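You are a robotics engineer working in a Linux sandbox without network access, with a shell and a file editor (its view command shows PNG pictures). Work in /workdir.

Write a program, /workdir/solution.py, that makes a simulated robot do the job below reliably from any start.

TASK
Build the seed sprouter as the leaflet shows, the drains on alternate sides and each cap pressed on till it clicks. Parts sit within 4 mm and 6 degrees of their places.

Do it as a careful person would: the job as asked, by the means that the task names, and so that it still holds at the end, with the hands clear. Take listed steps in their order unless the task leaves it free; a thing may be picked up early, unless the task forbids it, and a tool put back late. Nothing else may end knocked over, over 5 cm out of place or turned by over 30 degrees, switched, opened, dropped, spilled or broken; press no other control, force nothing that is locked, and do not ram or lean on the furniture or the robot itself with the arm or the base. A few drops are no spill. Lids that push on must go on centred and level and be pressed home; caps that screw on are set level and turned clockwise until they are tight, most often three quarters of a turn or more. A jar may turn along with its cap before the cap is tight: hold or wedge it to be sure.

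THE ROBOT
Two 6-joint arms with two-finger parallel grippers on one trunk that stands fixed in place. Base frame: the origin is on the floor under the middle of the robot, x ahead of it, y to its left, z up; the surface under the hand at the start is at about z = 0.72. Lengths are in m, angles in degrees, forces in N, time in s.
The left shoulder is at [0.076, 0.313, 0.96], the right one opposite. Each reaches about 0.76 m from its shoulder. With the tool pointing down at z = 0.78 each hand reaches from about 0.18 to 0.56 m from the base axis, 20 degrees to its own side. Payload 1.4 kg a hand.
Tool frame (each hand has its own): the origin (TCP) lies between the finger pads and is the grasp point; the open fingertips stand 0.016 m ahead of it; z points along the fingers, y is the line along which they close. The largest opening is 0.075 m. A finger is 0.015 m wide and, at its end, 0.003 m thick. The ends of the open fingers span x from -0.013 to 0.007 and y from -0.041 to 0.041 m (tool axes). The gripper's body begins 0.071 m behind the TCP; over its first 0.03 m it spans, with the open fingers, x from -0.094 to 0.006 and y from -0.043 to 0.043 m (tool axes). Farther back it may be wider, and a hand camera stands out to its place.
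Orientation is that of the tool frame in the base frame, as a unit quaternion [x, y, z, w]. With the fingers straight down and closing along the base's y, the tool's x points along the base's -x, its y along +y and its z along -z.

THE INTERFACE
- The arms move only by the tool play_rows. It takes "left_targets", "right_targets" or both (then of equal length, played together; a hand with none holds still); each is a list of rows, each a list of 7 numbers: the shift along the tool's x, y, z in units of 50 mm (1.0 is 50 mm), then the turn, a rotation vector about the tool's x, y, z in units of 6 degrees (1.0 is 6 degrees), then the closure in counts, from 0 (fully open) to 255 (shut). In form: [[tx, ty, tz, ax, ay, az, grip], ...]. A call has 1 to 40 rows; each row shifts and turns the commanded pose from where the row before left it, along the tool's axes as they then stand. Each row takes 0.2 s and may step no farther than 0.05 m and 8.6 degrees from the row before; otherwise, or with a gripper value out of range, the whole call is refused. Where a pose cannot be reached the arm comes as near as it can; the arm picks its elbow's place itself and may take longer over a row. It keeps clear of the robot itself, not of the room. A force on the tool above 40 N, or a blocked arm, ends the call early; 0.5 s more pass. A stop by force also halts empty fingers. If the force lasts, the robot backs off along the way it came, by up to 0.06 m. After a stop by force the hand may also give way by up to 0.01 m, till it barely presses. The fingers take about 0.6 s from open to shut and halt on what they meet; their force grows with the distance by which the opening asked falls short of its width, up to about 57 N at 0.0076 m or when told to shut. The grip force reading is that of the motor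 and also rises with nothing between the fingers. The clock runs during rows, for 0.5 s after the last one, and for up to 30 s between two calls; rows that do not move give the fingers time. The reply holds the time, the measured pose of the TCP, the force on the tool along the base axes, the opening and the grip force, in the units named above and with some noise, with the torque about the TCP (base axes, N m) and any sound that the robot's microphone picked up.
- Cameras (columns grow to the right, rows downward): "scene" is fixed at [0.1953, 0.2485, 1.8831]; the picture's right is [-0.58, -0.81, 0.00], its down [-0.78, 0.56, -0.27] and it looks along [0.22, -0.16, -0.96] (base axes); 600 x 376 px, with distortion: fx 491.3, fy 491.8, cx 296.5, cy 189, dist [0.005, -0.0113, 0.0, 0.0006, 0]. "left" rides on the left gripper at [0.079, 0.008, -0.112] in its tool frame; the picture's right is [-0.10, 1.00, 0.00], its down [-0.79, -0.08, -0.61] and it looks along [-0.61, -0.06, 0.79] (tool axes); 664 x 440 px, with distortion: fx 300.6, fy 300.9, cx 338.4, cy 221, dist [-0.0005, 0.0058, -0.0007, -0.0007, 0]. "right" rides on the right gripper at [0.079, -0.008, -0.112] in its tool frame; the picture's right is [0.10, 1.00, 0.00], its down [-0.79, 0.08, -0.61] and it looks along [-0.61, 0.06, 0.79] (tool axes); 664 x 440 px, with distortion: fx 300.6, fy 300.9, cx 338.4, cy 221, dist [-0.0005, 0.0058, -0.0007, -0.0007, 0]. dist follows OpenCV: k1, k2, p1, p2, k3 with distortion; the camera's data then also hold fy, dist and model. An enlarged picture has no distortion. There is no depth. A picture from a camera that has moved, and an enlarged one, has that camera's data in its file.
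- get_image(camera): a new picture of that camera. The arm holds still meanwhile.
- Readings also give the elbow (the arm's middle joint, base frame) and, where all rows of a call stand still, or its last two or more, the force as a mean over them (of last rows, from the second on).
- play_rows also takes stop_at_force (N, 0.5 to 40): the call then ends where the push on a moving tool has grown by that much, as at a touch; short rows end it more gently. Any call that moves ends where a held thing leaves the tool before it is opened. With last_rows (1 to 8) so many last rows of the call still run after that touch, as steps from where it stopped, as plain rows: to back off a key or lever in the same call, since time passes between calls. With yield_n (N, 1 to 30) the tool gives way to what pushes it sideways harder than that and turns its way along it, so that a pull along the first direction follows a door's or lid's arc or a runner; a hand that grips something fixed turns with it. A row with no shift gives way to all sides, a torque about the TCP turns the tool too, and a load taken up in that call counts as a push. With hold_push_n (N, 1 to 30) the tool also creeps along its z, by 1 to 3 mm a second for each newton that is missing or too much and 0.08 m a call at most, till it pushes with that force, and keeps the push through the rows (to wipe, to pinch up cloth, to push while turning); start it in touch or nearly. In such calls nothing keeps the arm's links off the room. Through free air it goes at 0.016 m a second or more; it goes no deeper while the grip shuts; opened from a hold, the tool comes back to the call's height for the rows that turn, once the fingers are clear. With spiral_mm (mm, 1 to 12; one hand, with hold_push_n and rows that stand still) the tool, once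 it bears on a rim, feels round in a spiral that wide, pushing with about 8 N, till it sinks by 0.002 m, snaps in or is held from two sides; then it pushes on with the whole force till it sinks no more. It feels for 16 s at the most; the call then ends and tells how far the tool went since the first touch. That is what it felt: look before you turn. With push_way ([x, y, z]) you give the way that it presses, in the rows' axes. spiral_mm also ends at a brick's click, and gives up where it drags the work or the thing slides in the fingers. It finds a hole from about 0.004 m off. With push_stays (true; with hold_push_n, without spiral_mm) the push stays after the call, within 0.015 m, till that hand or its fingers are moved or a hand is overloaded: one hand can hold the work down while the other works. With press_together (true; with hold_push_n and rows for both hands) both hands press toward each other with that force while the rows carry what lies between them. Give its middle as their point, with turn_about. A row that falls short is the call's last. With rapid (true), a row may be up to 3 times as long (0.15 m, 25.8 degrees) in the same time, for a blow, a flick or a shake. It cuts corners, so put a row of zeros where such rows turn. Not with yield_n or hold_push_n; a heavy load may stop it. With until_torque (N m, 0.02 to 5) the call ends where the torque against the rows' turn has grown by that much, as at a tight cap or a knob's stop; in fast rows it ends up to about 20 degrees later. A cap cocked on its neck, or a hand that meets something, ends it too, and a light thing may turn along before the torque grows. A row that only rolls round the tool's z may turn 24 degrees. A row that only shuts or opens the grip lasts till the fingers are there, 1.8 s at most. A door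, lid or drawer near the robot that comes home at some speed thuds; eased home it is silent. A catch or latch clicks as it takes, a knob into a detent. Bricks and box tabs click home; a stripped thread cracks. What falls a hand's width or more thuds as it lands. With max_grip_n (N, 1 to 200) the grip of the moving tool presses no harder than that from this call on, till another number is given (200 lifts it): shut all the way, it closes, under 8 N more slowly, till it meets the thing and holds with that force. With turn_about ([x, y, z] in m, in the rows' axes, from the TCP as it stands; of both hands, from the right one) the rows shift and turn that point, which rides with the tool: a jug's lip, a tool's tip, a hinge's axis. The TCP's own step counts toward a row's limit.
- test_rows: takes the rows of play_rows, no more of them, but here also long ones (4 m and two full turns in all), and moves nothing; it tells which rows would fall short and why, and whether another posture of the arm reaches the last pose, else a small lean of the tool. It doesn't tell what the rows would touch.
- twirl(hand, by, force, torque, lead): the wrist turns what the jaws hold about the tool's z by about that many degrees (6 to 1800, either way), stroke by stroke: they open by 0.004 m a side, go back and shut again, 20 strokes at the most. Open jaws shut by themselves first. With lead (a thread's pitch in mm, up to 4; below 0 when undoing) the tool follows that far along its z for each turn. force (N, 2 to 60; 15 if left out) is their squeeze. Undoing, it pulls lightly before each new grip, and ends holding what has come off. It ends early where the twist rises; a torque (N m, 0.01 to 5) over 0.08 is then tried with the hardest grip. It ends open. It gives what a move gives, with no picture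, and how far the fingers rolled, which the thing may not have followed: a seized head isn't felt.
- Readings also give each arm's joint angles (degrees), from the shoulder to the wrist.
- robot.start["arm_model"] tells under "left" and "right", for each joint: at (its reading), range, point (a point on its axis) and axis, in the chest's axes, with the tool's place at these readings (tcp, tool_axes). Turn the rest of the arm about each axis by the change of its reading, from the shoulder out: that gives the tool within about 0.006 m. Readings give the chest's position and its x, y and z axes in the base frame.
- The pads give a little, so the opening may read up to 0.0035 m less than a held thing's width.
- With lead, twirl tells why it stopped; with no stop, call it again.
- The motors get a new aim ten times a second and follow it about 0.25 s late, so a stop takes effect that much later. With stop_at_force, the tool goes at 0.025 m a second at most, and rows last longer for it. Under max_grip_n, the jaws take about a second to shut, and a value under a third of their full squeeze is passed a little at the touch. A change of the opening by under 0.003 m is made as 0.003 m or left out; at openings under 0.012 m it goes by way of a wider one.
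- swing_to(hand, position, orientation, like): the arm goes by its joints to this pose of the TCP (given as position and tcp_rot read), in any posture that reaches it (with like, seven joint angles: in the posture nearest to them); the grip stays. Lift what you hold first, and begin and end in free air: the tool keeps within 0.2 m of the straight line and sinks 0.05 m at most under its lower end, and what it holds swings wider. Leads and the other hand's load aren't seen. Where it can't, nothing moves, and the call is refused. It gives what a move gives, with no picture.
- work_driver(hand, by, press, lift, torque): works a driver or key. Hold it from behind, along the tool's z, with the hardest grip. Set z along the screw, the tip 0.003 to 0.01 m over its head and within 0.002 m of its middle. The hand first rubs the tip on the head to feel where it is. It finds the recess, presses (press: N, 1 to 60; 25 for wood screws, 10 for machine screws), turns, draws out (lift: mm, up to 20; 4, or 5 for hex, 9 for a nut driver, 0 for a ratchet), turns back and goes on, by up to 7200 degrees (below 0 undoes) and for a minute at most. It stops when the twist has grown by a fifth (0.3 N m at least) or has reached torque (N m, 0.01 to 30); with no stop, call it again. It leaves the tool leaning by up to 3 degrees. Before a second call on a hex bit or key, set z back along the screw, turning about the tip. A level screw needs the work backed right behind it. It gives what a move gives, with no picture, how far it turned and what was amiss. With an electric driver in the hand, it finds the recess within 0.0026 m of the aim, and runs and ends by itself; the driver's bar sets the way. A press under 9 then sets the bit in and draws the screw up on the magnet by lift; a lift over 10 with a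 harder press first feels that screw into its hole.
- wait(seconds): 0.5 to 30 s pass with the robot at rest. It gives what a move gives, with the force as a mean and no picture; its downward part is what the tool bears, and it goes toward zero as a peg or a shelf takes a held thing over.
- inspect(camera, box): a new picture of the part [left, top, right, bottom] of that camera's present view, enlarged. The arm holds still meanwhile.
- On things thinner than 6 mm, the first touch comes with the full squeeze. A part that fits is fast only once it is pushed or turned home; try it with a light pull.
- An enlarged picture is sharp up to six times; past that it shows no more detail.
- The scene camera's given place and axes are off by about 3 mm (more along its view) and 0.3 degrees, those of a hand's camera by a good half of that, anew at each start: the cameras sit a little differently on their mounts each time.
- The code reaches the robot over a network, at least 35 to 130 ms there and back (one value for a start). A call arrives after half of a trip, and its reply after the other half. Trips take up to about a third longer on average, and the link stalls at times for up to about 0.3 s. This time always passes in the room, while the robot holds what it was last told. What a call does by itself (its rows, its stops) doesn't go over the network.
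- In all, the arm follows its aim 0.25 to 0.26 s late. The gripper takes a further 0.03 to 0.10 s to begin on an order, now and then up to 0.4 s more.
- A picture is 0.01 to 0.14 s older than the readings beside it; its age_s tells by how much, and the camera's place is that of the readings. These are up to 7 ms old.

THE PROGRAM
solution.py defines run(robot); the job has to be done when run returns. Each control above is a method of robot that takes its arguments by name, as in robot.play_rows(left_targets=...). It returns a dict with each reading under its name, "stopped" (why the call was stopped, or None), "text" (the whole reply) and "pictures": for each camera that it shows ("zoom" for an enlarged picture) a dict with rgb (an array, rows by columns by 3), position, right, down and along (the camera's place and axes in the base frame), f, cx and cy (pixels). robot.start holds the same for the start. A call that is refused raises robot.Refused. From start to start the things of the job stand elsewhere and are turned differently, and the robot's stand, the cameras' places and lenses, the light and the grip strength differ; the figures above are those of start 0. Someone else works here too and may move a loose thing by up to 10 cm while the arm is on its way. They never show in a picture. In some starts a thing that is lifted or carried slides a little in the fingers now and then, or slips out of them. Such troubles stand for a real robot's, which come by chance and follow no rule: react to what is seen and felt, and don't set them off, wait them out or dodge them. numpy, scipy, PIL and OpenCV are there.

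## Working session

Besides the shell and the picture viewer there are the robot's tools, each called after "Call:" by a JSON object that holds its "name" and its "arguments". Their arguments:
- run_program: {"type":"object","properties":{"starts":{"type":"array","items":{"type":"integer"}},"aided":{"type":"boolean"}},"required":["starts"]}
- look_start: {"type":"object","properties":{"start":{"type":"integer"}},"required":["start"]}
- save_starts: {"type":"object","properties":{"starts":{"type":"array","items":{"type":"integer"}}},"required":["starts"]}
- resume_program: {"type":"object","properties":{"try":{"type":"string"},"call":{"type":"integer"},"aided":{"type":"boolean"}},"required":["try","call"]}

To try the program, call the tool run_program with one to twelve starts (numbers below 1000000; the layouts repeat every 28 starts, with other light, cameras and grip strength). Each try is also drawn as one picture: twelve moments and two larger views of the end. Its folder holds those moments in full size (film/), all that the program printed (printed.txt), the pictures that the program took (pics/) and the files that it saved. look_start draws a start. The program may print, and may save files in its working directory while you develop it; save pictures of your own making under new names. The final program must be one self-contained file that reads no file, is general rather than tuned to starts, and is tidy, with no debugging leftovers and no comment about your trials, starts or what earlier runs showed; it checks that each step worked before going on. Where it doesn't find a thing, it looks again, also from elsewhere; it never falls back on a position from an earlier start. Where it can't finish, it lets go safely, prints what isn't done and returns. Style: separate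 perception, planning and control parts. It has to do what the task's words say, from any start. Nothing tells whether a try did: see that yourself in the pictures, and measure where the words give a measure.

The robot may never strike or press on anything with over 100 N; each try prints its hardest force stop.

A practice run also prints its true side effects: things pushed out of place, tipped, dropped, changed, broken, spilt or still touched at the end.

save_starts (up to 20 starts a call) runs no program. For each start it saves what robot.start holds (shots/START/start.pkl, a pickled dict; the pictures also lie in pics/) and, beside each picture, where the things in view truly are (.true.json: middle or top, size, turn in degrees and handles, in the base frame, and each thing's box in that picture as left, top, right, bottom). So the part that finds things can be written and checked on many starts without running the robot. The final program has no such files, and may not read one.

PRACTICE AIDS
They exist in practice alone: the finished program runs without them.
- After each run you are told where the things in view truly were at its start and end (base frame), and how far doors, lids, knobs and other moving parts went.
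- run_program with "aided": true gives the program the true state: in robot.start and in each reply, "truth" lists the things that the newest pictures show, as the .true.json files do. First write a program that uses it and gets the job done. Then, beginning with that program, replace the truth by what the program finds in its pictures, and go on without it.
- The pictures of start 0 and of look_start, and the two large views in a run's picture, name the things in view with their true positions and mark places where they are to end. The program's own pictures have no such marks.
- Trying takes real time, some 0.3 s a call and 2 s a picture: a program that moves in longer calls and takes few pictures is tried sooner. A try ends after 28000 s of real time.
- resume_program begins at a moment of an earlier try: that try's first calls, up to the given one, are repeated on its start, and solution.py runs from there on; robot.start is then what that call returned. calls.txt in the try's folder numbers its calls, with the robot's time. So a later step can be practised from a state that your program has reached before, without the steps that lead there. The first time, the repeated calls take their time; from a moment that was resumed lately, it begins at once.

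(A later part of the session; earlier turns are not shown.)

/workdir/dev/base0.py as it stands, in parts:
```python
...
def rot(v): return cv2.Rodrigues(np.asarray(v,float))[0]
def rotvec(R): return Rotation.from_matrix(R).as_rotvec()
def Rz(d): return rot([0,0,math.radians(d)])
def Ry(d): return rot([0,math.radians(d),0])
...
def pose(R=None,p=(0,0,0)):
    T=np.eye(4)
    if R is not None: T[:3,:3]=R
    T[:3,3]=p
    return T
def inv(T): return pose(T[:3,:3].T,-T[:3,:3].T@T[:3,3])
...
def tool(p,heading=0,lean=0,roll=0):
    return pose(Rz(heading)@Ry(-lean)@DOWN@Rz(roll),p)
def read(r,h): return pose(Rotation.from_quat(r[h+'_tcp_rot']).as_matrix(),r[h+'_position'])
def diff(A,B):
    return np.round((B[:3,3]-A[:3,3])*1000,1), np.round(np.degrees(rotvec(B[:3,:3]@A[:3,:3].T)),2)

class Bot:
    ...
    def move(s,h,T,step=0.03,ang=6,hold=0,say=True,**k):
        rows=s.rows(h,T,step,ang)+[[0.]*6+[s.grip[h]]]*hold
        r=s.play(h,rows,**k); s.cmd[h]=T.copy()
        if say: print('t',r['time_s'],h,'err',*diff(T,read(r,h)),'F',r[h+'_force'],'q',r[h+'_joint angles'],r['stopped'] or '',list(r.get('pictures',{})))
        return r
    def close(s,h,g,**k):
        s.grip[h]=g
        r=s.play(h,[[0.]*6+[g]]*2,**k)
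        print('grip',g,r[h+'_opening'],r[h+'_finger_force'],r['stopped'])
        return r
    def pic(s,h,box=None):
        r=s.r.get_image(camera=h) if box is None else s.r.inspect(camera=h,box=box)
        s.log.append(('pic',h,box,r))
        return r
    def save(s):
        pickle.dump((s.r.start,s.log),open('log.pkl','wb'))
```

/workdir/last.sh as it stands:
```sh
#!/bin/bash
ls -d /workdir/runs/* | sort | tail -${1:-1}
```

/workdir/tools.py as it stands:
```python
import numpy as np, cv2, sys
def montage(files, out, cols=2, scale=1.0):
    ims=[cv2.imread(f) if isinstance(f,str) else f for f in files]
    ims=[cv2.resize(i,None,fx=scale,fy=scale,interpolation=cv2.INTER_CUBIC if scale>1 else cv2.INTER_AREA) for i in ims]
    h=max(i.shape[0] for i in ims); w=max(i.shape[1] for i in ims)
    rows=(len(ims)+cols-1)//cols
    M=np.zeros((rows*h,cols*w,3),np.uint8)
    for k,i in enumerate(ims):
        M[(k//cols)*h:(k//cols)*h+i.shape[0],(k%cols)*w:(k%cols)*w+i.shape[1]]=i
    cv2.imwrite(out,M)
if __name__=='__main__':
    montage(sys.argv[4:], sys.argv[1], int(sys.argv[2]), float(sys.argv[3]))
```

View /workdir/tmp/a.png

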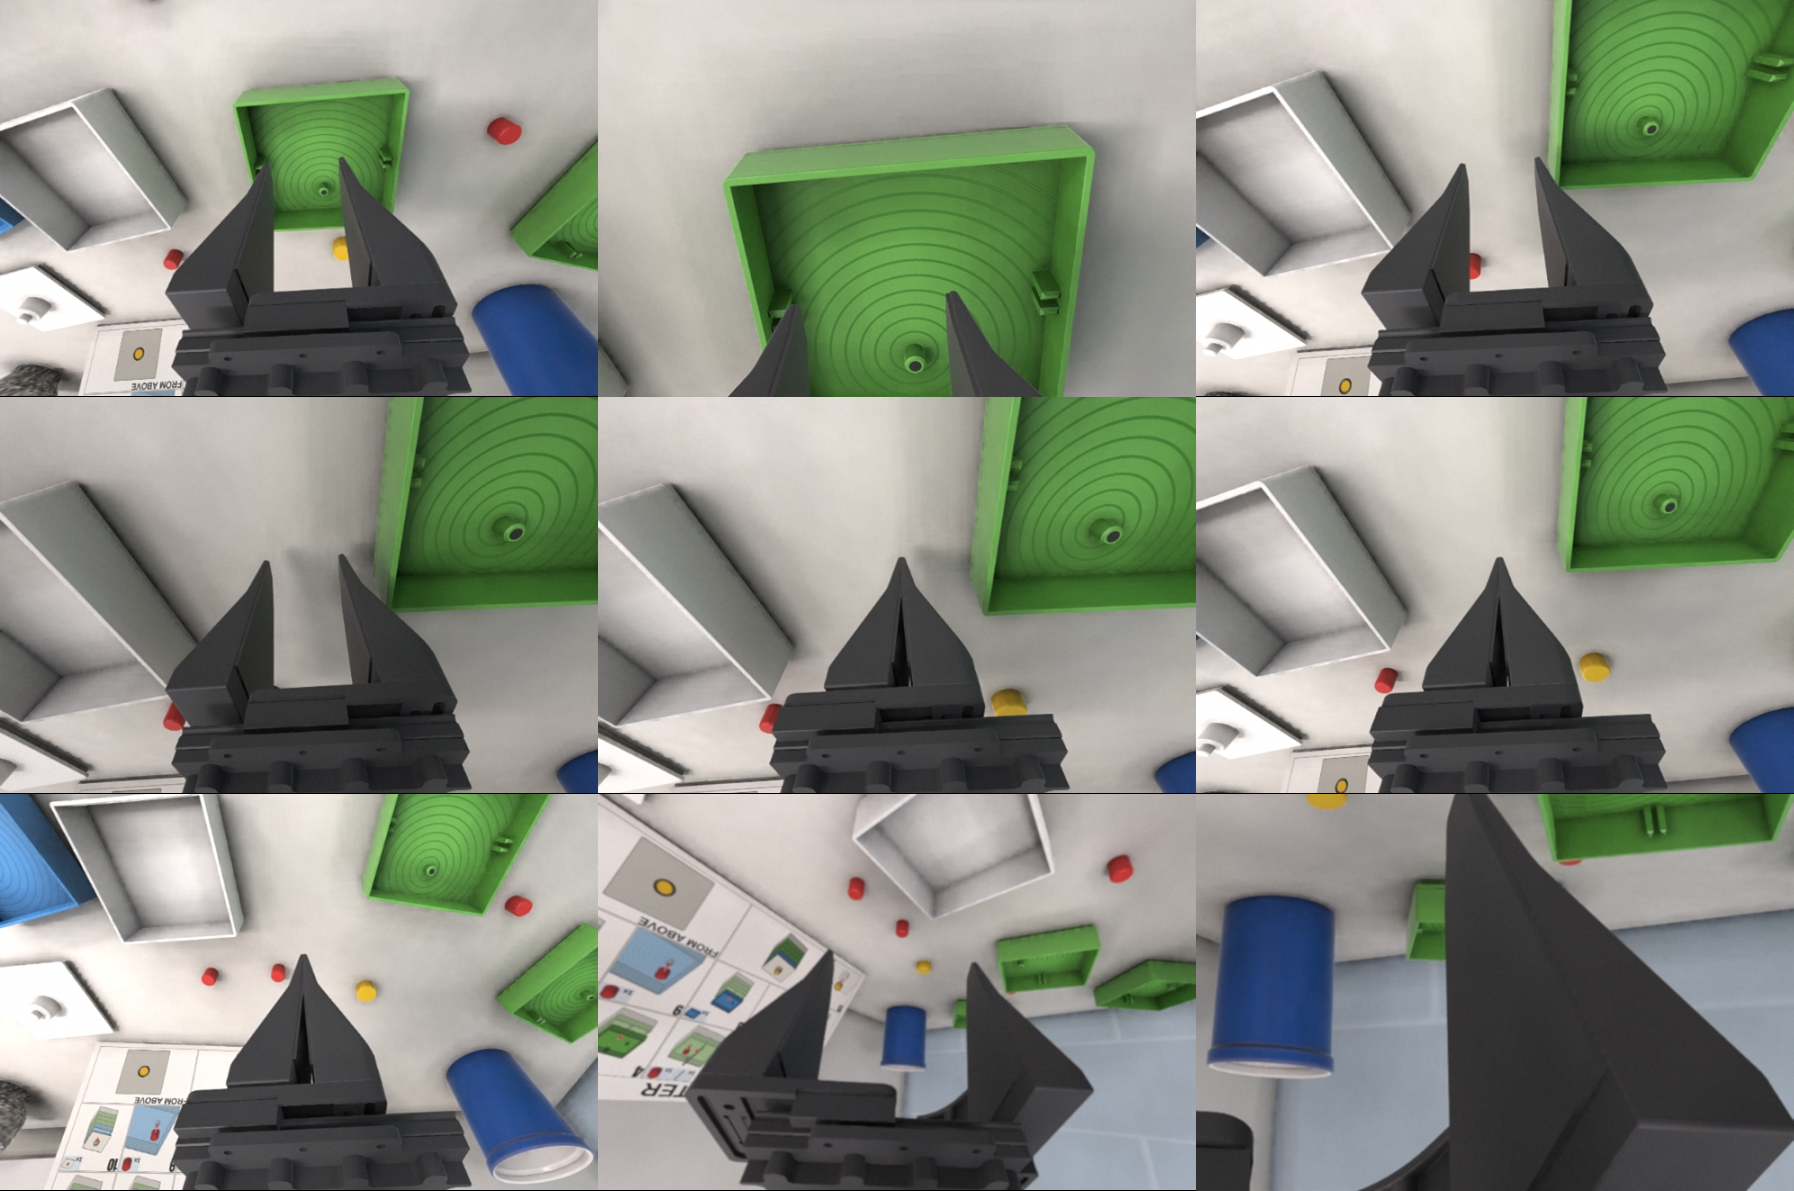

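View /workdir/tmp/b.png

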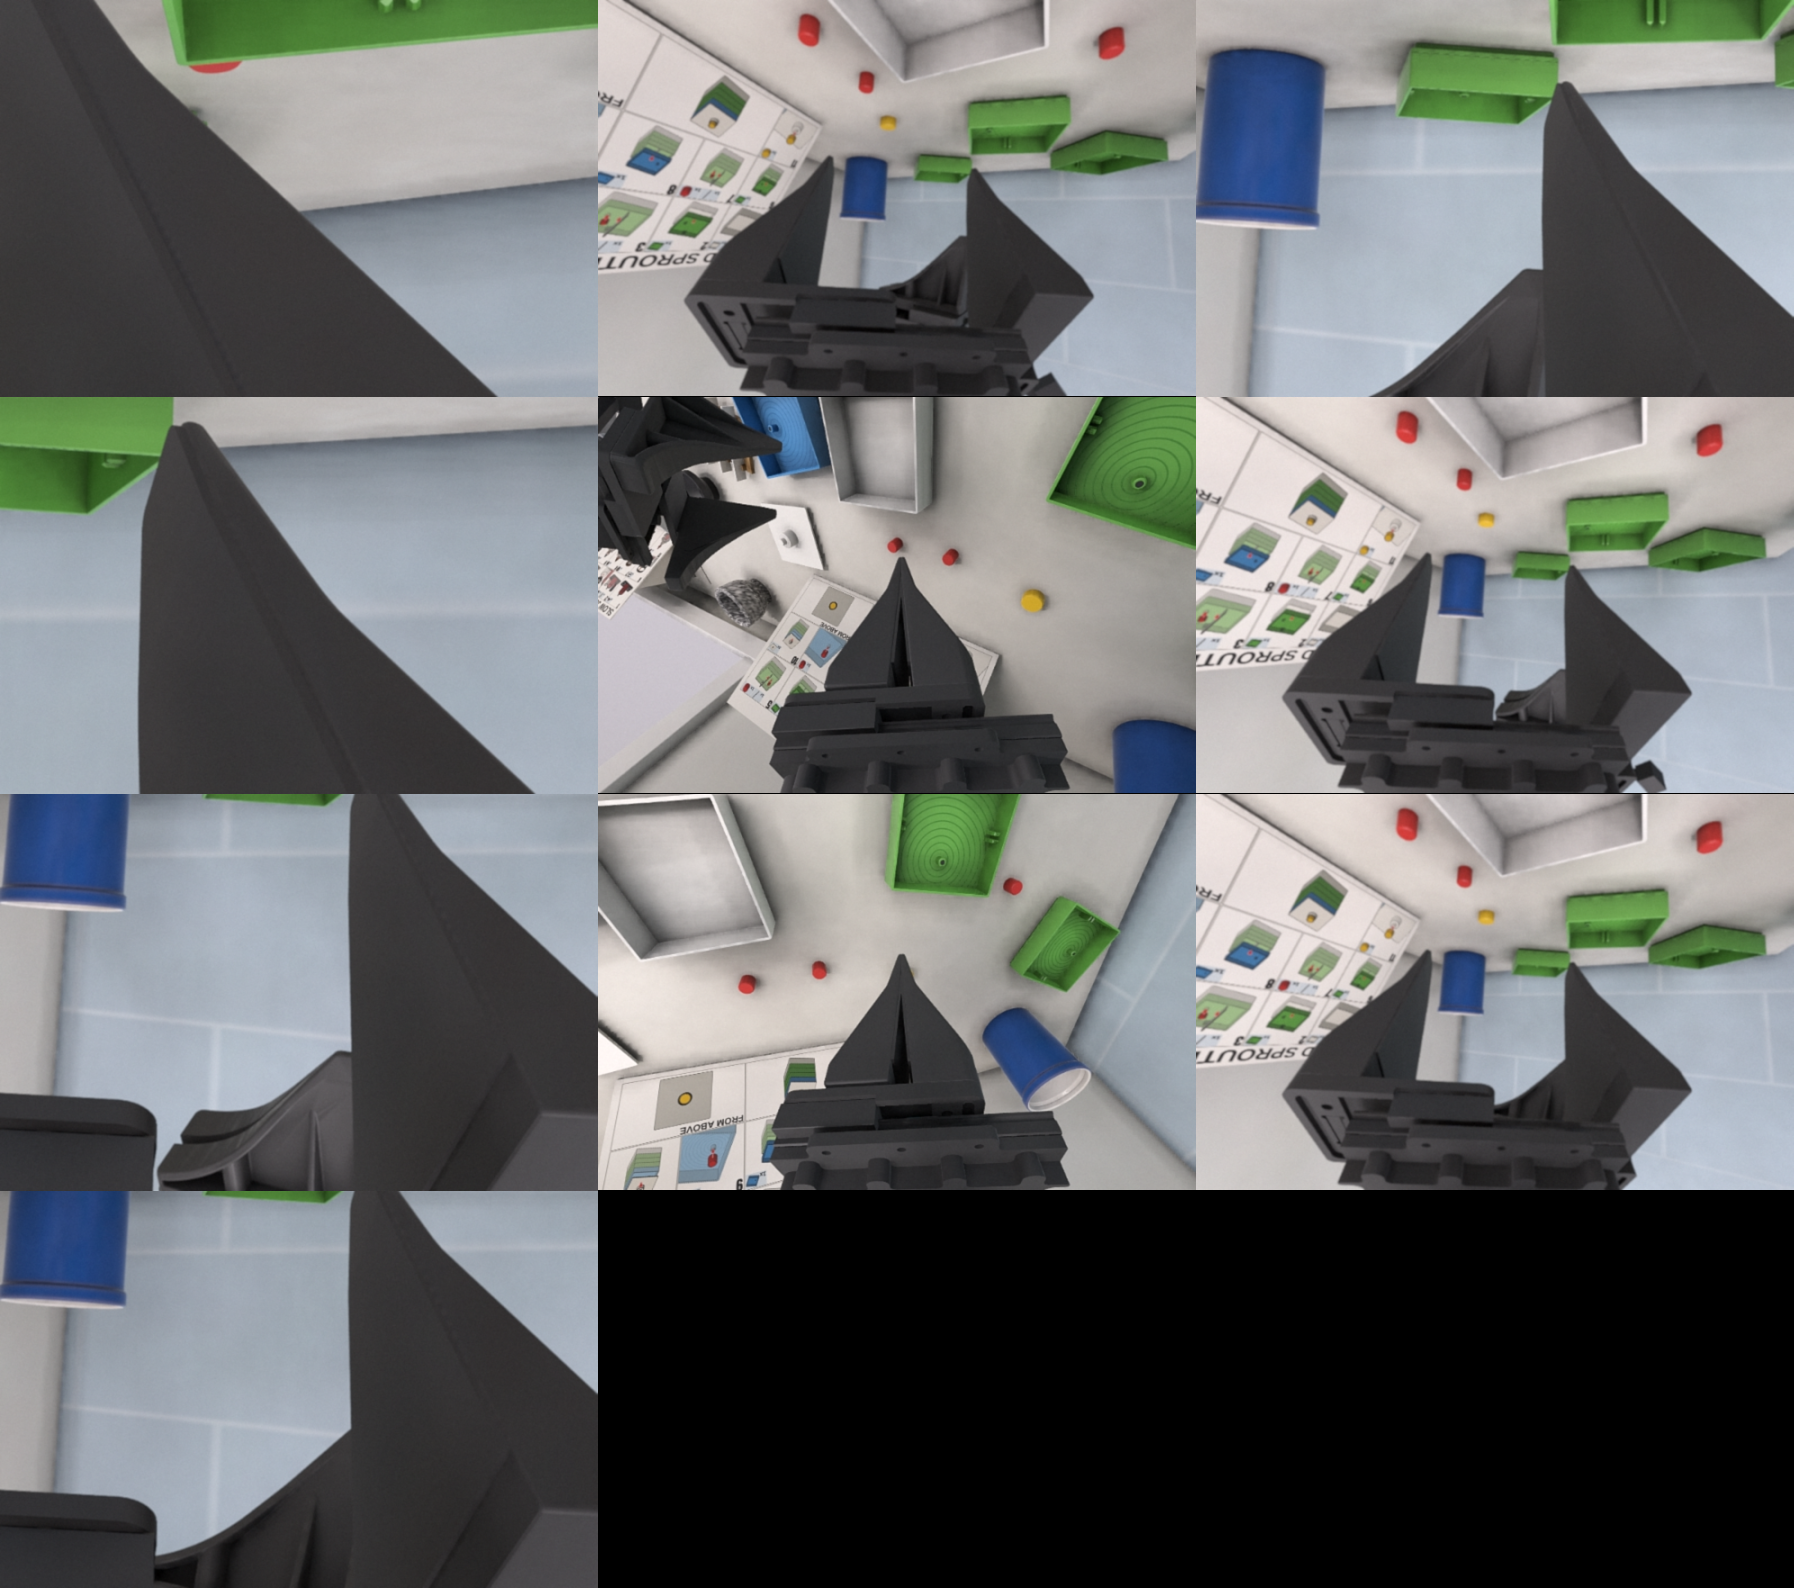

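```bash
cd /workdir/dev && cat >> base0.py <<'EOF'
    def find(s,h,name,near):
        r=s.pic(h)
        c=[t for t in r['truth'] if name in t['name']]
        t=min(c,key=lambda t:np.linalg.norm(np.array(t['centre'][:2])-near[:2]))
        print(name,t['centre'],t['yaw'],t['tilt'])
        return np.array(t['centre']),t['yaw']
    def zoom(s,h,X,w,P=None):
        if P is None: P=s.pic(h)['pictures'][h]
        d=np.array(X)-P['position']; u=P['cx']+P['f']*(d@P['right'])/(d@P['along']); v=P['cy']+P['f']*(d@P['down'])/(d@P['along'])
        u=np.clip(u,w,664-w); v=np.clip(v,w*.66,440-w*.66)
        s.pic(h,[int(u-w),int(v-w*.66),int(u+w),int(v+w*.66)])
        return P
EOF
cat > e2.py <<'EOF'
def run(robot):
    b=Bot(robot)
    L,R='left','right'
    b.grip[L]=130
    b.move(L,tool([0.42,0.275,0.85],-12))
    c,yaw=b.find(L,'green',np.array([0.468,0.275]))
    c0=c.copy()
    b.move(L,tool(c+[0.0,0,0.10],yaw)); P=b.zoom(L,c+Rz(yaw)@np.array([0.035,0,0]),56); b.zoom(L,c+Rz(yaw)@np.array([0.0,0.06,0]),56,P); b.zoom(L,c,170,P)
    c=c*[1,1,0]+Rz(yaw)@np.array([-0.025,-0.0635,0])
    b.move(L,tool(c+[0,0,0.80],yaw)); 
    b.move(L,tool(c+[0,0,0.755],yaw),step=0.01); b.pic(L)
    b.close(L,255); b.pic(L)
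    b.move(L,tool(c+[0,0,0.80],yaw),step=0.01); b.pic(L)
    b.move(R,tool([0.30,-0.12,0.97],0,0)); b.close(R,255)
    b.move(L,tool([0.40,0.17,0.95],0,10)@pose(Ry(-10)),step=0.02); b.pic(L)
    b.move(R,tool([0.40,0.02,1.0],55,40,0))
    b.move(R,tool([0.40,0.06,1.0],75,72,0))
    t,_=b.find(R,'green',np.array([0.42,0.22]))
    P=b.zoom(R,t,150); b.zoom(R,t+[-0.065,-0.065,-0.01],56,P); b.zoom(R,t+[0.065,-0.065,-0.01],56,P)
    b.move(L,tool([0.40,0.17,1.0],0,25),step=0.02)
    t,_=b.find(R,'green',np.array([0.42,0.22]))
    P=b.zoom(R,t,150); b.zoom(R,t+[-0.05,-0.065,-0.04],56,P)
    b.save()
EOF
cat base0.py e2.py > ../solution.py
```

```text
(no output)
```

Call:
{"name": "run_program", "arguments": {"starts": [0], "aided": true}}

```text
start 0: the program ran to its end; ended at 22 s after 30 calls; force stops 0; side effects: sprout tray0 is still touched; picture: runs/006_start0/film.png
truly, at the start (base frame, m): green seed tray middle [0.468, 0.275, 0.741], turned -12.0 degrees; white tray divider middle [0.423, -0.263, 0.739], turned -109.0 degrees; green seed tray middle [0.606, 0.548, 0.741], turned 59.0 degrees; white tray divider middle [0.41, -0.301, 0.739], turned -109.0 degrees; green seed tray middle [0.263, 0.524, 0.741], turned 140.0 degrees; white tray divider middle [0.397, -0.339, 0.739], turned -109.0 degrees; blue water tray middle [0.39, -0.117, 0.741], turned -80.0 degrees; sprouter lid middle [0.588, -0.196, 0.74], turned -88.0 degrees; red siphon cap middle [0.305, 0.185, 0.73], turned 46.0 degrees; red siphon cap middle [0.559, 0.148, 0.73], turned 58.0 degrees; red siphon cap middle [0.49, 0.438, 0.73], turned 102.0 degrees; red siphon cap middle [0.558, 0.054, 0.73], turned -55.0 degrees; yellow vent cap middle [0.6, 0.269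, 0.728], turned 163.0 degrees; white drip dish middle [0.422, 0.05, 0.743], turned -90.0 degrees; divider holder middle [0.41, -0.301, 0.728], turned -109.0 degrees; froth sieve middle [0.397, -0.45, 0.734], turned -90.0 degrees
truly, at the end (base frame, m): green seed tray middle [0.428, 0.236, 0.99], turned 1.0 degrees; green seed tray middle [0.606, 0.548, 0.741], turned 59.0 degrees; white tray divider middle [0.41, -0.301, 0.739], turned -109.0 degrees; green seed tray middle [0.263, 0.524, 0.741], turned 140.0 degrees; white tray divider middle [0.397, -0.339, 0.739], turned -109.0 degrees; blue water tray middle [0.39, -0.117, 0.741], turned -80.0 degrees; sprouter lid middle [0.588, -0.196, 0.74], turned -88.0 degrees; red siphon cap middle [0.559, 0.148, 0.73], turned 58.0 degrees; red siphon cap middle [0.49, 0.438, 0.73], turned 102.0 degrees; red siphon cap middle [0.558, 0.054, 0.73], turned -55.0 degrees; yellow vent cap middle [0.6, 0.269, 0.728], turned 163.0 degrees; white drip dish middle [0.422, 0.05, 0.743], turned -90.0 degrees; sprouter leaflet middle [0.795, 0.023, 0.853], turned -97.0 degrees; divider holder middle [0.41, -0.301, 0.728], turned -109.0 degrees
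t 2.8 left err [ 0.7 -1.   0.6] [-0.1   0.13 -0.17] F [-4.8, 0.8, 0.1] q [5.0, 34.4, 0.0, 89.6, 56.2, 89.9, -7.2]  []
green [0.468, 0.275, 0.741] -12.0 0
t 3.9 left err [ 0.7 -1.7  1.2] [-0.15 -0.33  0.18] F [-3.6, 0.3, -1.1] q [4.5, 45.3, 0.0, 72.8, 61.6, 89.9, -7.3]  []
t 5.4 left err [-0.6 -0.1 -0.1] [-0.07  0.47 -0.17] F [3.8, -0.3, -1.4] q [12.4, 42.8, 0.0, 87.8, 49.8, 89.8, 0.2]  []
t 7.0 left err [-0.1 -0.4  1.5] [-0.23  0.02 -0.06] F [0.1, 0.3, 1.7] q [12.4, 47.5, 0.0, 90.5, 42.1, 89.8, 0.3]  []
grip 255 0.0024 56.9 None
t 10.1 left err [-0.2  0.2 -1.8] [ 0.23 -0.02 -0.17] F [0.8, 0.9, -1.6] q [12.5, 42.6, 0.0, 88.5, 48.9, 90.2, 0.3]  []
t 11.2 right err [-0.1  1.  -1. ] [ 0.34  0.23 -0.23] F [2.9, 2.1, 1.6] q [32.3, 14.1, 0.0, 91.2, 74.7, 89.6, 32.5]  []
grip 255 0.0 41.7 None
t 14.9 left err [-1.6 -0.8 -2.7] [-0.3   0.3  -0.29] F [3.7, -1.9, -0.4] q [21.8, 12.0, 0.0, 98.4, 51.1, 96.9, 20.5]  []
t 18.0 right err [-0.6 -2.2  1. ] [-0.17 -0.1  -0.46] F [-1.9, -1.6, 0.0] q [41.1, 16.4, 0.0, 87.1, 37.3, 81.5, -10.5]  []
t 20.0 right err [ 0.8 -1.5  0.9] [-0.41 -0.41 -0.41] F [0.6, -0.3, 2.5] q [36.0, 11.2, 0.0, 114.7, -13.1, 53.8, -14.5]  []
green [0.427, 0.237, 0.938] 1.0 19
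t 21.6 left err [-1.4 -1.  -2.5] [-0.31  0.4  -0.19] F [2.2, -1.3, 0.2] q [22.8, 7.6, 0.0, 93.1, 56.3, 99.0, 20.9]  []
green [0.428, 0.236, 0.99] 1.0 24
```

```bash
cd /workdir; R=$(./last.sh); ls $R/pics/*.png | xargs -n1 basename | tr '\n' ' '; python3 tools.py tmp/a.png 3 0.9 $(ls $R/pics/*zoom.png) $(ls $R/pics/*left.png | tail -1)
```

```text
000_left.png 000_right.png 000_scene.png 002_left.png 004_left.png 005_zoom.png 006_zoom.png 007_zoom.png 011_left.png 013_left.png 015_left.png 020_left.png 024_right.png 025_right.png 026_zoom.png 027_zoom.png 028_zoom.png 030_right.png 031_right.png 032_zoom.png 033_zoom.png 
```

View /workdir/tmp/a.png

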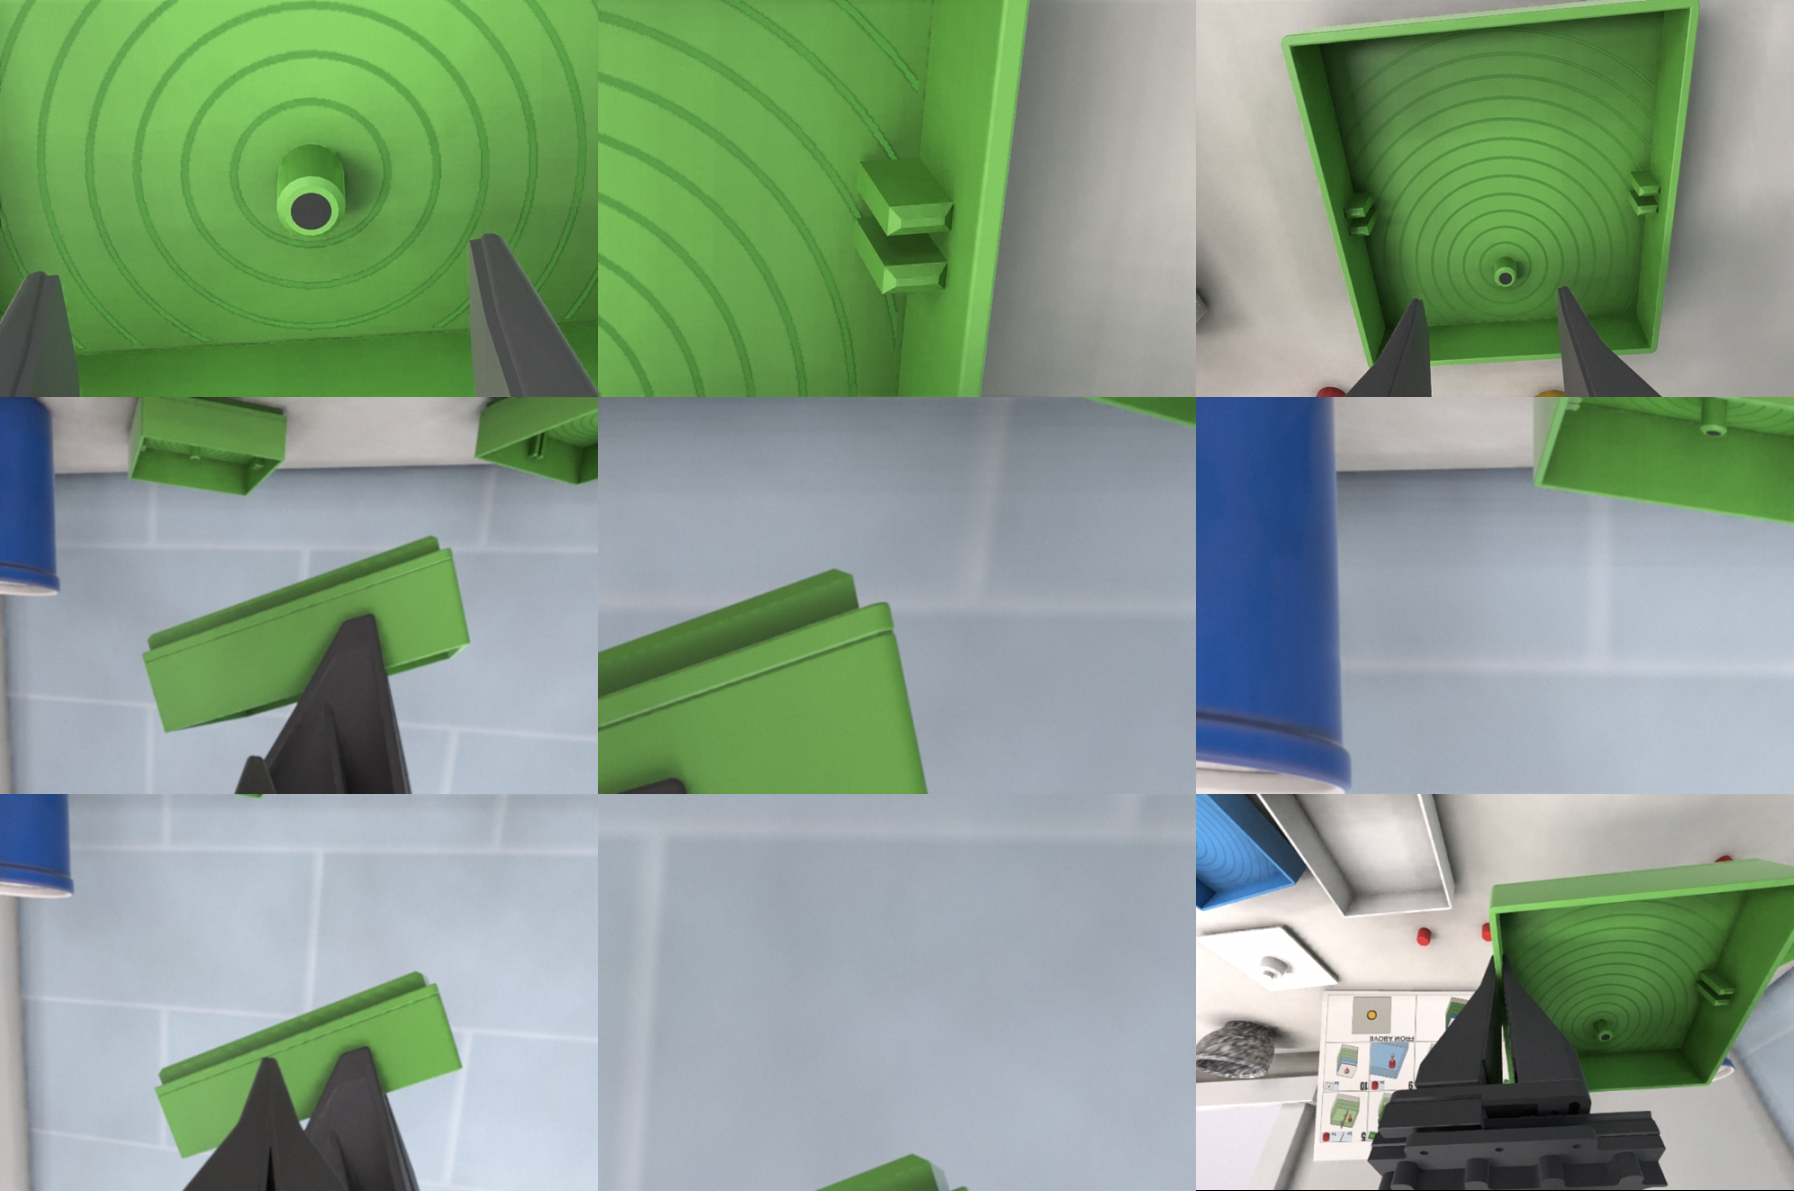

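```bash
cd /workdir/dev && cat > fit0.py <<'EOF'
from base0 import *
class Picture:
    def __init__(self,data):
        self.rgb=np.asarray(data['rgb']); 
        R=np.column_stack([data['right'],data['down'],data['along']]); u,_,v=np.linalg.svd(R)
        self.pose=pose(u@v,data['position'])
        self.f=np.array([data['f'],data.get('fy',data['f'])]); self.c=np.array([data['cx'],data['cy']])-0.5
        self.dist=np.array(data.get('dist',[0]*5),float)
        self.img=np.sqrt(self.rgb.astype(np.float32)/255)
    def project(self,P):
        z=np.maximum(P[...,2],1e-3); x=P[...,0]/z; y=P[...,1]/z
        k1,k2,p1,p2,k3=self.dist; r=np.minimum(x*x+y*y,3); g=1+r*(k1+r*(k2+r*k3))
        return np.stack([x*g+2*p1*x*y+p2*(r+2*x*x),y*g+p1*(r+2*y*y)+2*p2*x*y],-1)*self.f+self.c
    def ray(self,uv):
        K=np.array([[self.f[0],0,self.c[0]],[0,self.f[1],self.c[1]],[0,0,1]])
        n=cv2.undistortPoints(np.array(uv,float).reshape(-1,1,2),K,self.dist).reshape(-1,2)
        return np.c_[n,np.ones(len(n))]
def app(T,P): return P@T[:3,:3].T+T[:3,3]
def load(run,n):
    import glob
    f=glob.glob(f'/workdir/runs/{run}*/pics/{n:03d}_*.png')[0]
    d=json.load(open(f[:-4]+'.json')); d['rgb']=cv2.imread(f)[:,:,::-1].copy()
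    return Picture(d)
def square(h,z,n=24,m=0.004):
    P=[];T=[]
    s=np.linspace(-h+m,h-m,n)
    for k in range(4):
        R=Rz(90*k); P.append(np.c_[np.full(n,h),s,np.full(n,z)]@R.T); T.append(np.tile(R[:,1],(n,1)))
    return np.vstack(P),np.vstack(T)
def circle(c,r,n=40):
    a=np.arange(n)*2*np.pi/n
    return np.c_[np.cos(a),np.sin(a),0*a]*r+c, np.c_[-np.sin(a),np.cos(a),0*a]
def rectify(pic,T,z,half,res,c=(0,0)):
    g=(np.arange(int(2*half/res))+0.5)*res-half
    X,Y=np.meshgrid(g+c[0],-g+c[1])
    uv=pic.project(app(T,np.stack([X,Y,0*X+z],-1))).astype(np.float32)
    return cv2.remap(pic.rgb,uv[...,0],uv[...,1],cv2.INTER_CUBIC)
def fit(pic,T,P,Tn,ranges=(12,6,3,2,2),good=None):
    for rg in ranges:
        Pc=app(T,P); uv=pic.project(Pc); t=pic.project(app(T,P+Tn*1e-4))-uv; t/=np.linalg.norm(t,axis=1)[:,None]; n=np.c_[-t[:,1],t[:,0]]
        s=np.arange(-rg-2,rg+2.01,0.5)
        prof=0
        for a in (-2,-1,0,1,2):
            q=(uv[:,None]+n[:,None]*s[None,:,None]+t[:,None]*a).astype(np.float32)
            prof=prof+cv2.remap(pic.img,q[...,0],q[...,1],cv2.INTER_LINEAR,borderMode=cv2.BORDER_REPLICATE)/5
        g=np.linalg.norm(prof[:,4:]-prof[:,:-4],axis=2); ss=s[2:-2]
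        gw=np.minimum(g,0.06+0.1*g)*np.exp(-ss**2/(2*(rg*0.8)**2))
        pk=(g[:,1:-1]>=g[:,2:])&(g[:,1:-1]>g[:,:-2]); k=np.argmax(gw[:,1:-1]*pk,1)+1; i=np.arange(len(k))
        a,b,c=g[i,k-1],g[i,k],g[i,k+1]; off=ss[k]+0.25*(a-c)/np.minimum(a-2*b+c,-1e-9)
        H,W=pic.rgb.shape[:2]
        dark=(prof.max(2).min(1)<0.55)&((prof.max(2)-prof.min(2)).min(1)<0.04)
        ok=(b>0.012)&pk[i,k-1]&(uv[:,0]>3)&(uv[:,0]<W-4)&(uv[:,1]>3)&(uv[:,1]<H-4)&~dark
        J=np.zeros((len(P),6))
        for j in range(6):
            d=np.zeros(6); d[j]=1e-5
            J[:,j]=((pic.project(app(T@pose(rot(d[3:]),d[:3]),P))-uv)*n).sum(1)/1e-5
        x=np.zeros(6)
        for it in range(10):
            r=off-J@x; w=ok/(1+(r/max(0.4,rg/4))**2)**(1 if it else 0)
            x=np.linalg.solve(J.T@(J*w[:,None])+np.diag([1e2]*3+[1]*3),J.T@(w*off))
        T=T@pose(rot(x[3:]),x[:3])
    return T,off-J@x,ok,uv
def draw(pic,T,P,out,scale=2,col=(255,0,255),im=None):
    if im is None: im=cv2.resize(pic.rgb[:,:,::-1],None,fx=scale,fy=scale,interpolation=cv2.INTER_CUBIC)
    for u in pic.project(app(T,P)):
        if np.abs(u).max()<5000: cv2.circle(im,tuple(np.round(((u+0.5)*scale-0.5)*16).astype(int).tolist()),14,col,-1,cv2.LINE_AA,4)
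    if out: cv2.imwrite(out,im)
    return im
EOF
cat > g1.py <<'EOF'
from fit0 import *
pic=load('006',7)
obj=pose(Rz(-12),[0.468,0.275,0.72])
uv=np.array([[88,38],[502,-2],[462,352],[176,366]])/0.9
ok,rv,tv=cv2.solvePnP(np.array([[-.065,-.065,.042],[-.065,.065,.042],[.065,.065,.042],[.065,-.065,.042]]),pic.ray(uv)[:,:2].copy(),np.eye(3),None,flags=cv2.SOLVEPNP_IPPE)
T=pose(rot(rv.ravel()),tv.ravel())
a,b=square(0.065,0.042),square(0.062,0.042)
P=np.vstack([a[0],b[0]]);Tn=np.vstack([a[1],b[1]])
T,r,ok,uv=fit(pic,T,P,Tn,(5,3,3,2,2))
print(diff(pic.pose,obj@inv(T)), np.std(r[ok]), [np.round(np.median(r[k*24:k*24+24]),2) for k in range(8)])
camT=obj@inv(T)
print('tcp err',diff(pic.pose@pose(None,[0,0,0.137]),camT@pose(None,[0,0,0.137])))
ims=[rectify(pic,T,0.042,0.07,0.0002),rectify(pic,T,0.009,0.07,0.0002)]
p5,p6=load('006',5),load('006',6)
# rings
for z in (0.007,0.008,0.009,0.010,0.011):
    im=rectify(pic,T,z,0.07,0.0002)[:,:,1].astype(np.float32); hp=im-cv2.GaussianBlur(im,(0,0),5)
    g=(np.arange(700)+0.5)*0.0002-0.07; X,Y=np.meshgrid(g,-g); m=(abs(X)<0.055)&(abs(Y)<0.05)&(X<0.04)
    best=[]
    for cx in np.arange(0.030,0.040,0.0002):
      for cy in np.arange(-0.002,0.002,0.0002):
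        rr=np.hypot(X[m]-cx,Y[m]-cy); k=(rr/0.0002).astype(int); s=np.bincount(k,hp[m]); n=np.bincount(k)+1e-9
        best.append(((s*s/n)[40:].sum(),cx,cy,s/n))
    b=max(best,key=lambda b:b[0]); pr=b[3]
    print(z,b[:3],[round((k+.5)*0.2,1) for k in range(35,len(pr)-8) if pr[k]==pr[k-8:k+8].min() and pr[k]<-1])
cv2.imwrite('../tmp/a.png',np.hstack(ims)[:,:,::-1])
pickle.dump(T,open('../tmp/T7.pkl','wb'))
EOF
python3 g1.py
```

```text
(array([  20. ,  -45.7, -401.4]), array([-133.96,  -78.99,    5.66])) 1.4093665856212574 [np.float64(0.19), np.float64(0.27), np.float64(-2.7), np.float64(-0.09), np.float64(0.17), np.float64(-0.39), np.float64(-2.94), np.float64(-0.33)]
tcp err (array([ -11.4,   23.8, -173.6]), array([-133.96,  -78.99,    5.66]))
0.007 (np.float64(201086.49887934243), np.float64(0.03639999999999996), np.float64(-0.0013999999999999998)) [8.3, 17.7, 20.9, 43.1, 68.1, 75.3, 96.5, 100.3]
0.008 (np.float64(214179.9913646467), np.float64(0.03119999999999999), np.float64(-0.0015999999999999999)) [9.1, 15.9, 19.7, 43.1, 62.9, 70.1, 91.3, 95.7]
0.009 (np.float64(224819.3250591583), np.float64(0.03159999999999999), np.float64(-0.0013999999999999998)) [9.3, 16.1, 19.7, 43.3, 63.1, 70.3, 92.1, 96.3]
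0.01 (np.float64(228967.510323663), np.float64(0.03199999999999999), np.float64(-0.0013999999999999998)) [9.3, 16.3, 19.7, 32.7, 43.7, 63.5, 70.7, 92.1, 96.7]
0.011 (np.float64(226976.02593758598), np.float64(0.03259999999999998), np.float64(-0.0013999999999999998)) [9.5, 16.5, 19.7, 33.1, 44.1, 63.9, 71.3, 92.9, 97.5]
```

View /workdir/tmp/a.png

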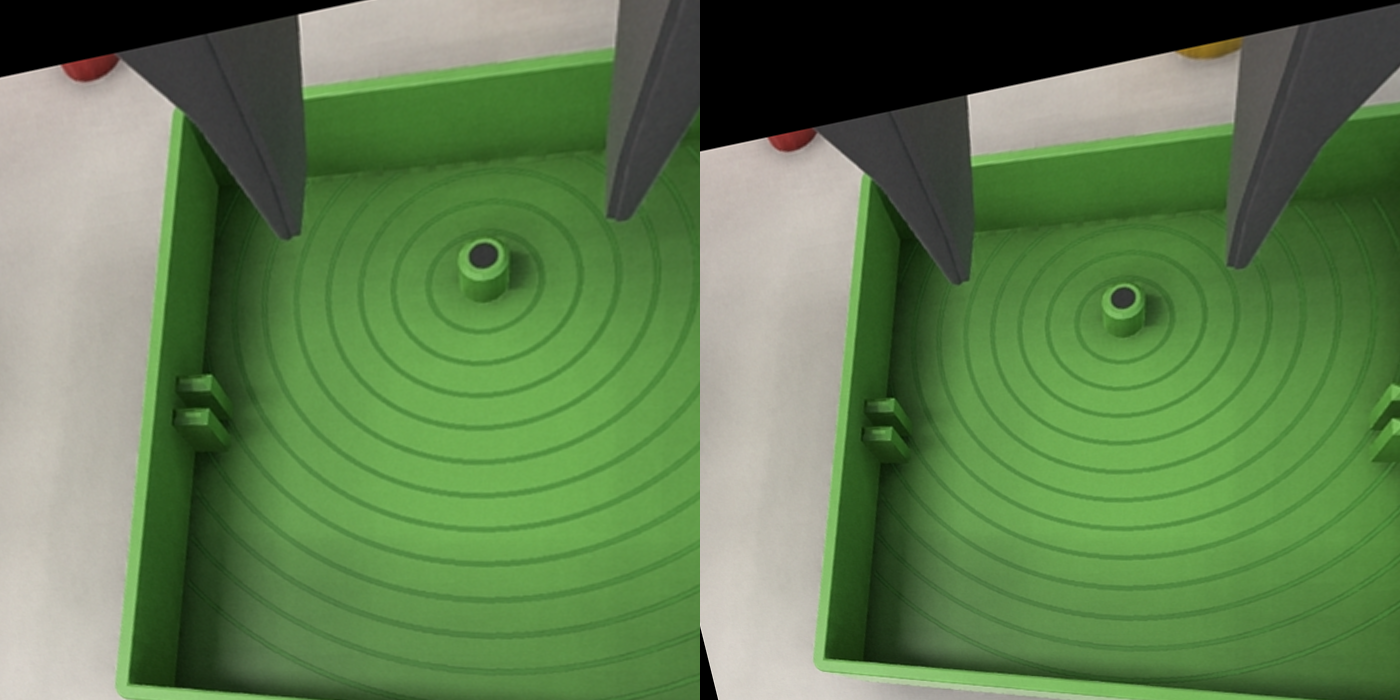

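```bash
cd /workdir/dev && python3 - <<'EOF'
s=open('g1.py').read()
s=s.replace("np.eye(3),None,flags=cv2.SOLVEPNP_IPPE)","np.eye(3),None,rotvec((inv(pic.pose)@obj)[:3,:3]),(inv(pic.pose)@obj)[:3,3].copy(),True)")
s=s.replace("[[88,38],[502,-2],[462,352],[176,366]]","[[87,38],[502,-3],[461,352],[175,366]]")
open('g1.py','w').write(s)
EOF
python3 g1.py
```

```text
(array([ 5.4, -1.2,  1.1]), array([-0.35,  2.05,  0.71])) 0.437596909837941 [np.float64(-0.11), np.float64(-0.39), np.float64(0.12), np.float64(-0.94), np.float64(0.06), np.float64(0.28), np.float64(-0.15), np.float64(0.4)]
tcp err (array([ 1.8, -0.9, -1.5]), array([-0.35,  2.05,  0.71]))
0.007 (np.float64(5450147.800334333), np.float64(0.03519999999999997), np.float64(8.673617379884035e-19)) [12.1, 19.5, 26.9, 34.3, 41.9, 49.1, 56.9, 64.3, 72.1, 79.7, 87.1, 94.7]
0.008 (np.float64(5456192.423683688), np.float64(0.03459999999999997), np.float64(8.673617379884035e-19)) [7.1, 11.9, 19.3, 26.7, 33.9, 41.7, 48.9, 56.3, 63.9, 71.7, 79.1, 85.7, 94.3]
0.009 (np.float64(5441224.30266186), np.float64(0.034199999999999973), np.float64(8.673617379884035e-19)) [11.9, 19.3, 26.7, 33.9, 41.5, 48.7, 56.1, 63.7, 71.5, 78.9, 86.3, 93.9]
0.01 (np.float64(5390827.199752208), np.float64(0.033799999999999976), np.float64(8.673617379884035e-19)) [11.9, 19.3, 26.5, 33.9, 41.5, 48.5, 55.9, 63.5, 71.3, 78.5, 85.1, 92.5]
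0.011 (np.float64(5359575.312051991), np.float64(0.03319999999999998), np.float64(8.673617379884035e-19)) [11.7, 19.1, 26.3, 33.5, 41.1, 48.3, 55.5, 63.1, 70.1, 78.1, 85.5, 92.1]
```

View /workdir/tmp/a.png

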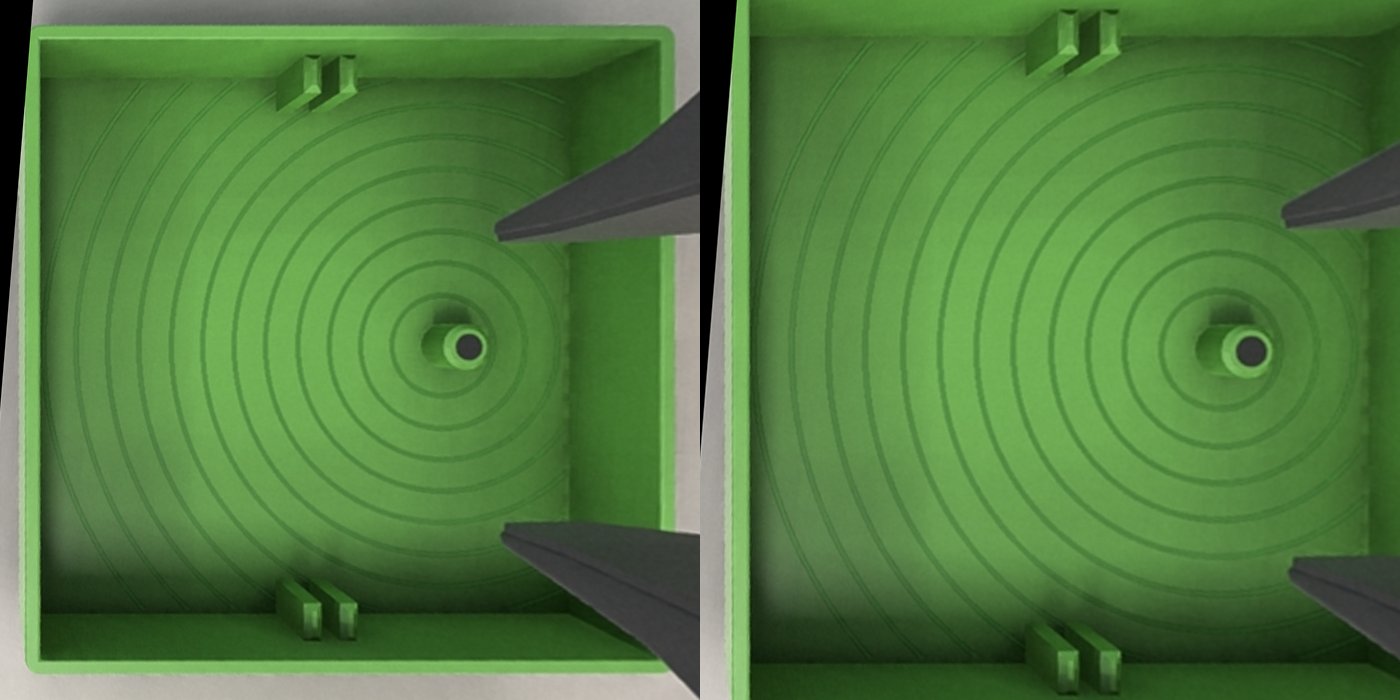

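```bash
cd /workdir/dev && cat > e3.py <<'EOF'
def run(robot):
    b=Bot(robot)
    L,R='left','right'
    q=dict(say=False)
    b.grip[L]=255; b.grip[R]=0
    b.move(L,tool([0.30,0.25,0.97],-30,20),**q)
    c=np.array([0.41,-0.301,0.73])
    b.move(R,tool(c+[0.04,0,0.12],-19,0),**q); b.zoom(R,c,150)
    b.move(R,tool(c+[0.0,0.04,0.10],71,15),**q); b.zoom(R,c,150)
    b.move(R,tool(c+[-0.03,0.0,0.08],-10,35),**q); b.zoom(R,c,150)
    c=np.array([0.588,-0.196,0.74])
    b.move(R,tool(c+[-0.05,0.0,0.10],10,30),**q); c,yaw=b.find(R,'lid',c)
    P=b.zoom(R,c,150); b.zoom(R,c,56,P)
    b.move(R,tool(c+[0.0,0.0,0.09],10,10),**q);  P=b.zoom(R,c,150); b.zoom(R,c,56,P)
    b.move(R,tool(c+[0.0,0.0,0.014],10,10),step=0.01); b.close(R,255); b.pic(R)
    b.move(R,tool(c+[-0.03,0.0,0.10],10,10),**q)
    b.move(R,tool([0.42,-0.12,0.95],10,10),**q); b.pic(R)
    b.move(L,tool([0.38,0.06,1.0],-55,45),**q)
    b.move(L,tool([0.40,0.02,1.0],-75,72),**q)
    t,_=b.find(L,'lid',np.array([0.42,-0.12]))
    P=b.zoom(L,t,150); b.zoom(L,t+[0.06,0.06,-0.01],70,P)
    b.move(L,tool([0.30,0.25,0.97],-30,20),**q)
    b.move(R,tool(c+[-0.03,0.0,0.10],10,10),**q); b.move(R,tool(c+[0.0,0.0,0.014],10,10),step=0.01); b.close(R,0)
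    b.move(R,tool(c+[-0.05,0.0,0.12],10,10),**q); b.grip[R]=255
    b.move(R,tool([0.35,-0.1,1.0],50,40),**q)
    for name,c,hd,ln in (('yellow',np.array([0.6,0.269,0.728]),0,15),('red',np.array([0.49,0.438,0.73]),15,15)):
        b.grip[L]=80
        b.move(L,tool(c+[-0.04,0,0.12],hd,ln),**q)
        b.move(L,tool(c+[-0.0,0,0.05],hd,ln),**q); c,_=b.find(L,name,c); b.zoom(L,c,56)
        b.move(L,tool(c+[0.005,0,0.014],hd,ln),step=0.01); b.close(L,255); b.zoom(L,c,56)
        b.move(L,tool(c+[-0.02,0,0.1],hd,ln),**q)
        b.move(L,tool([0.45,0.15,0.98],-40,70),**q); b.zoom(L,np.array([0.45,0.15,0.98]),56)
        b.move(R,tool([0.47,0.06,1.02],60,55),**q)
        t,_=b.find(R,name,np.array([0.45,0.15])); b.zoom(R,t,56)
        b.move(R,tool([0.35,-0.1,1.0],50,40),**q)
        b.move(L,tool(c+[-0.02,0,0.1],hd,ln),**q); b.move(L,tool(c+[0.005,0,0.014],hd,ln),step=0.01); b.close(L,80); b.move(L,tool(c+[-0.02,0,0.1],hd,ln),**q)
    b.save()
EOF
cat base0.py e3.py > ../solution.py
```

```text
(no output)
```

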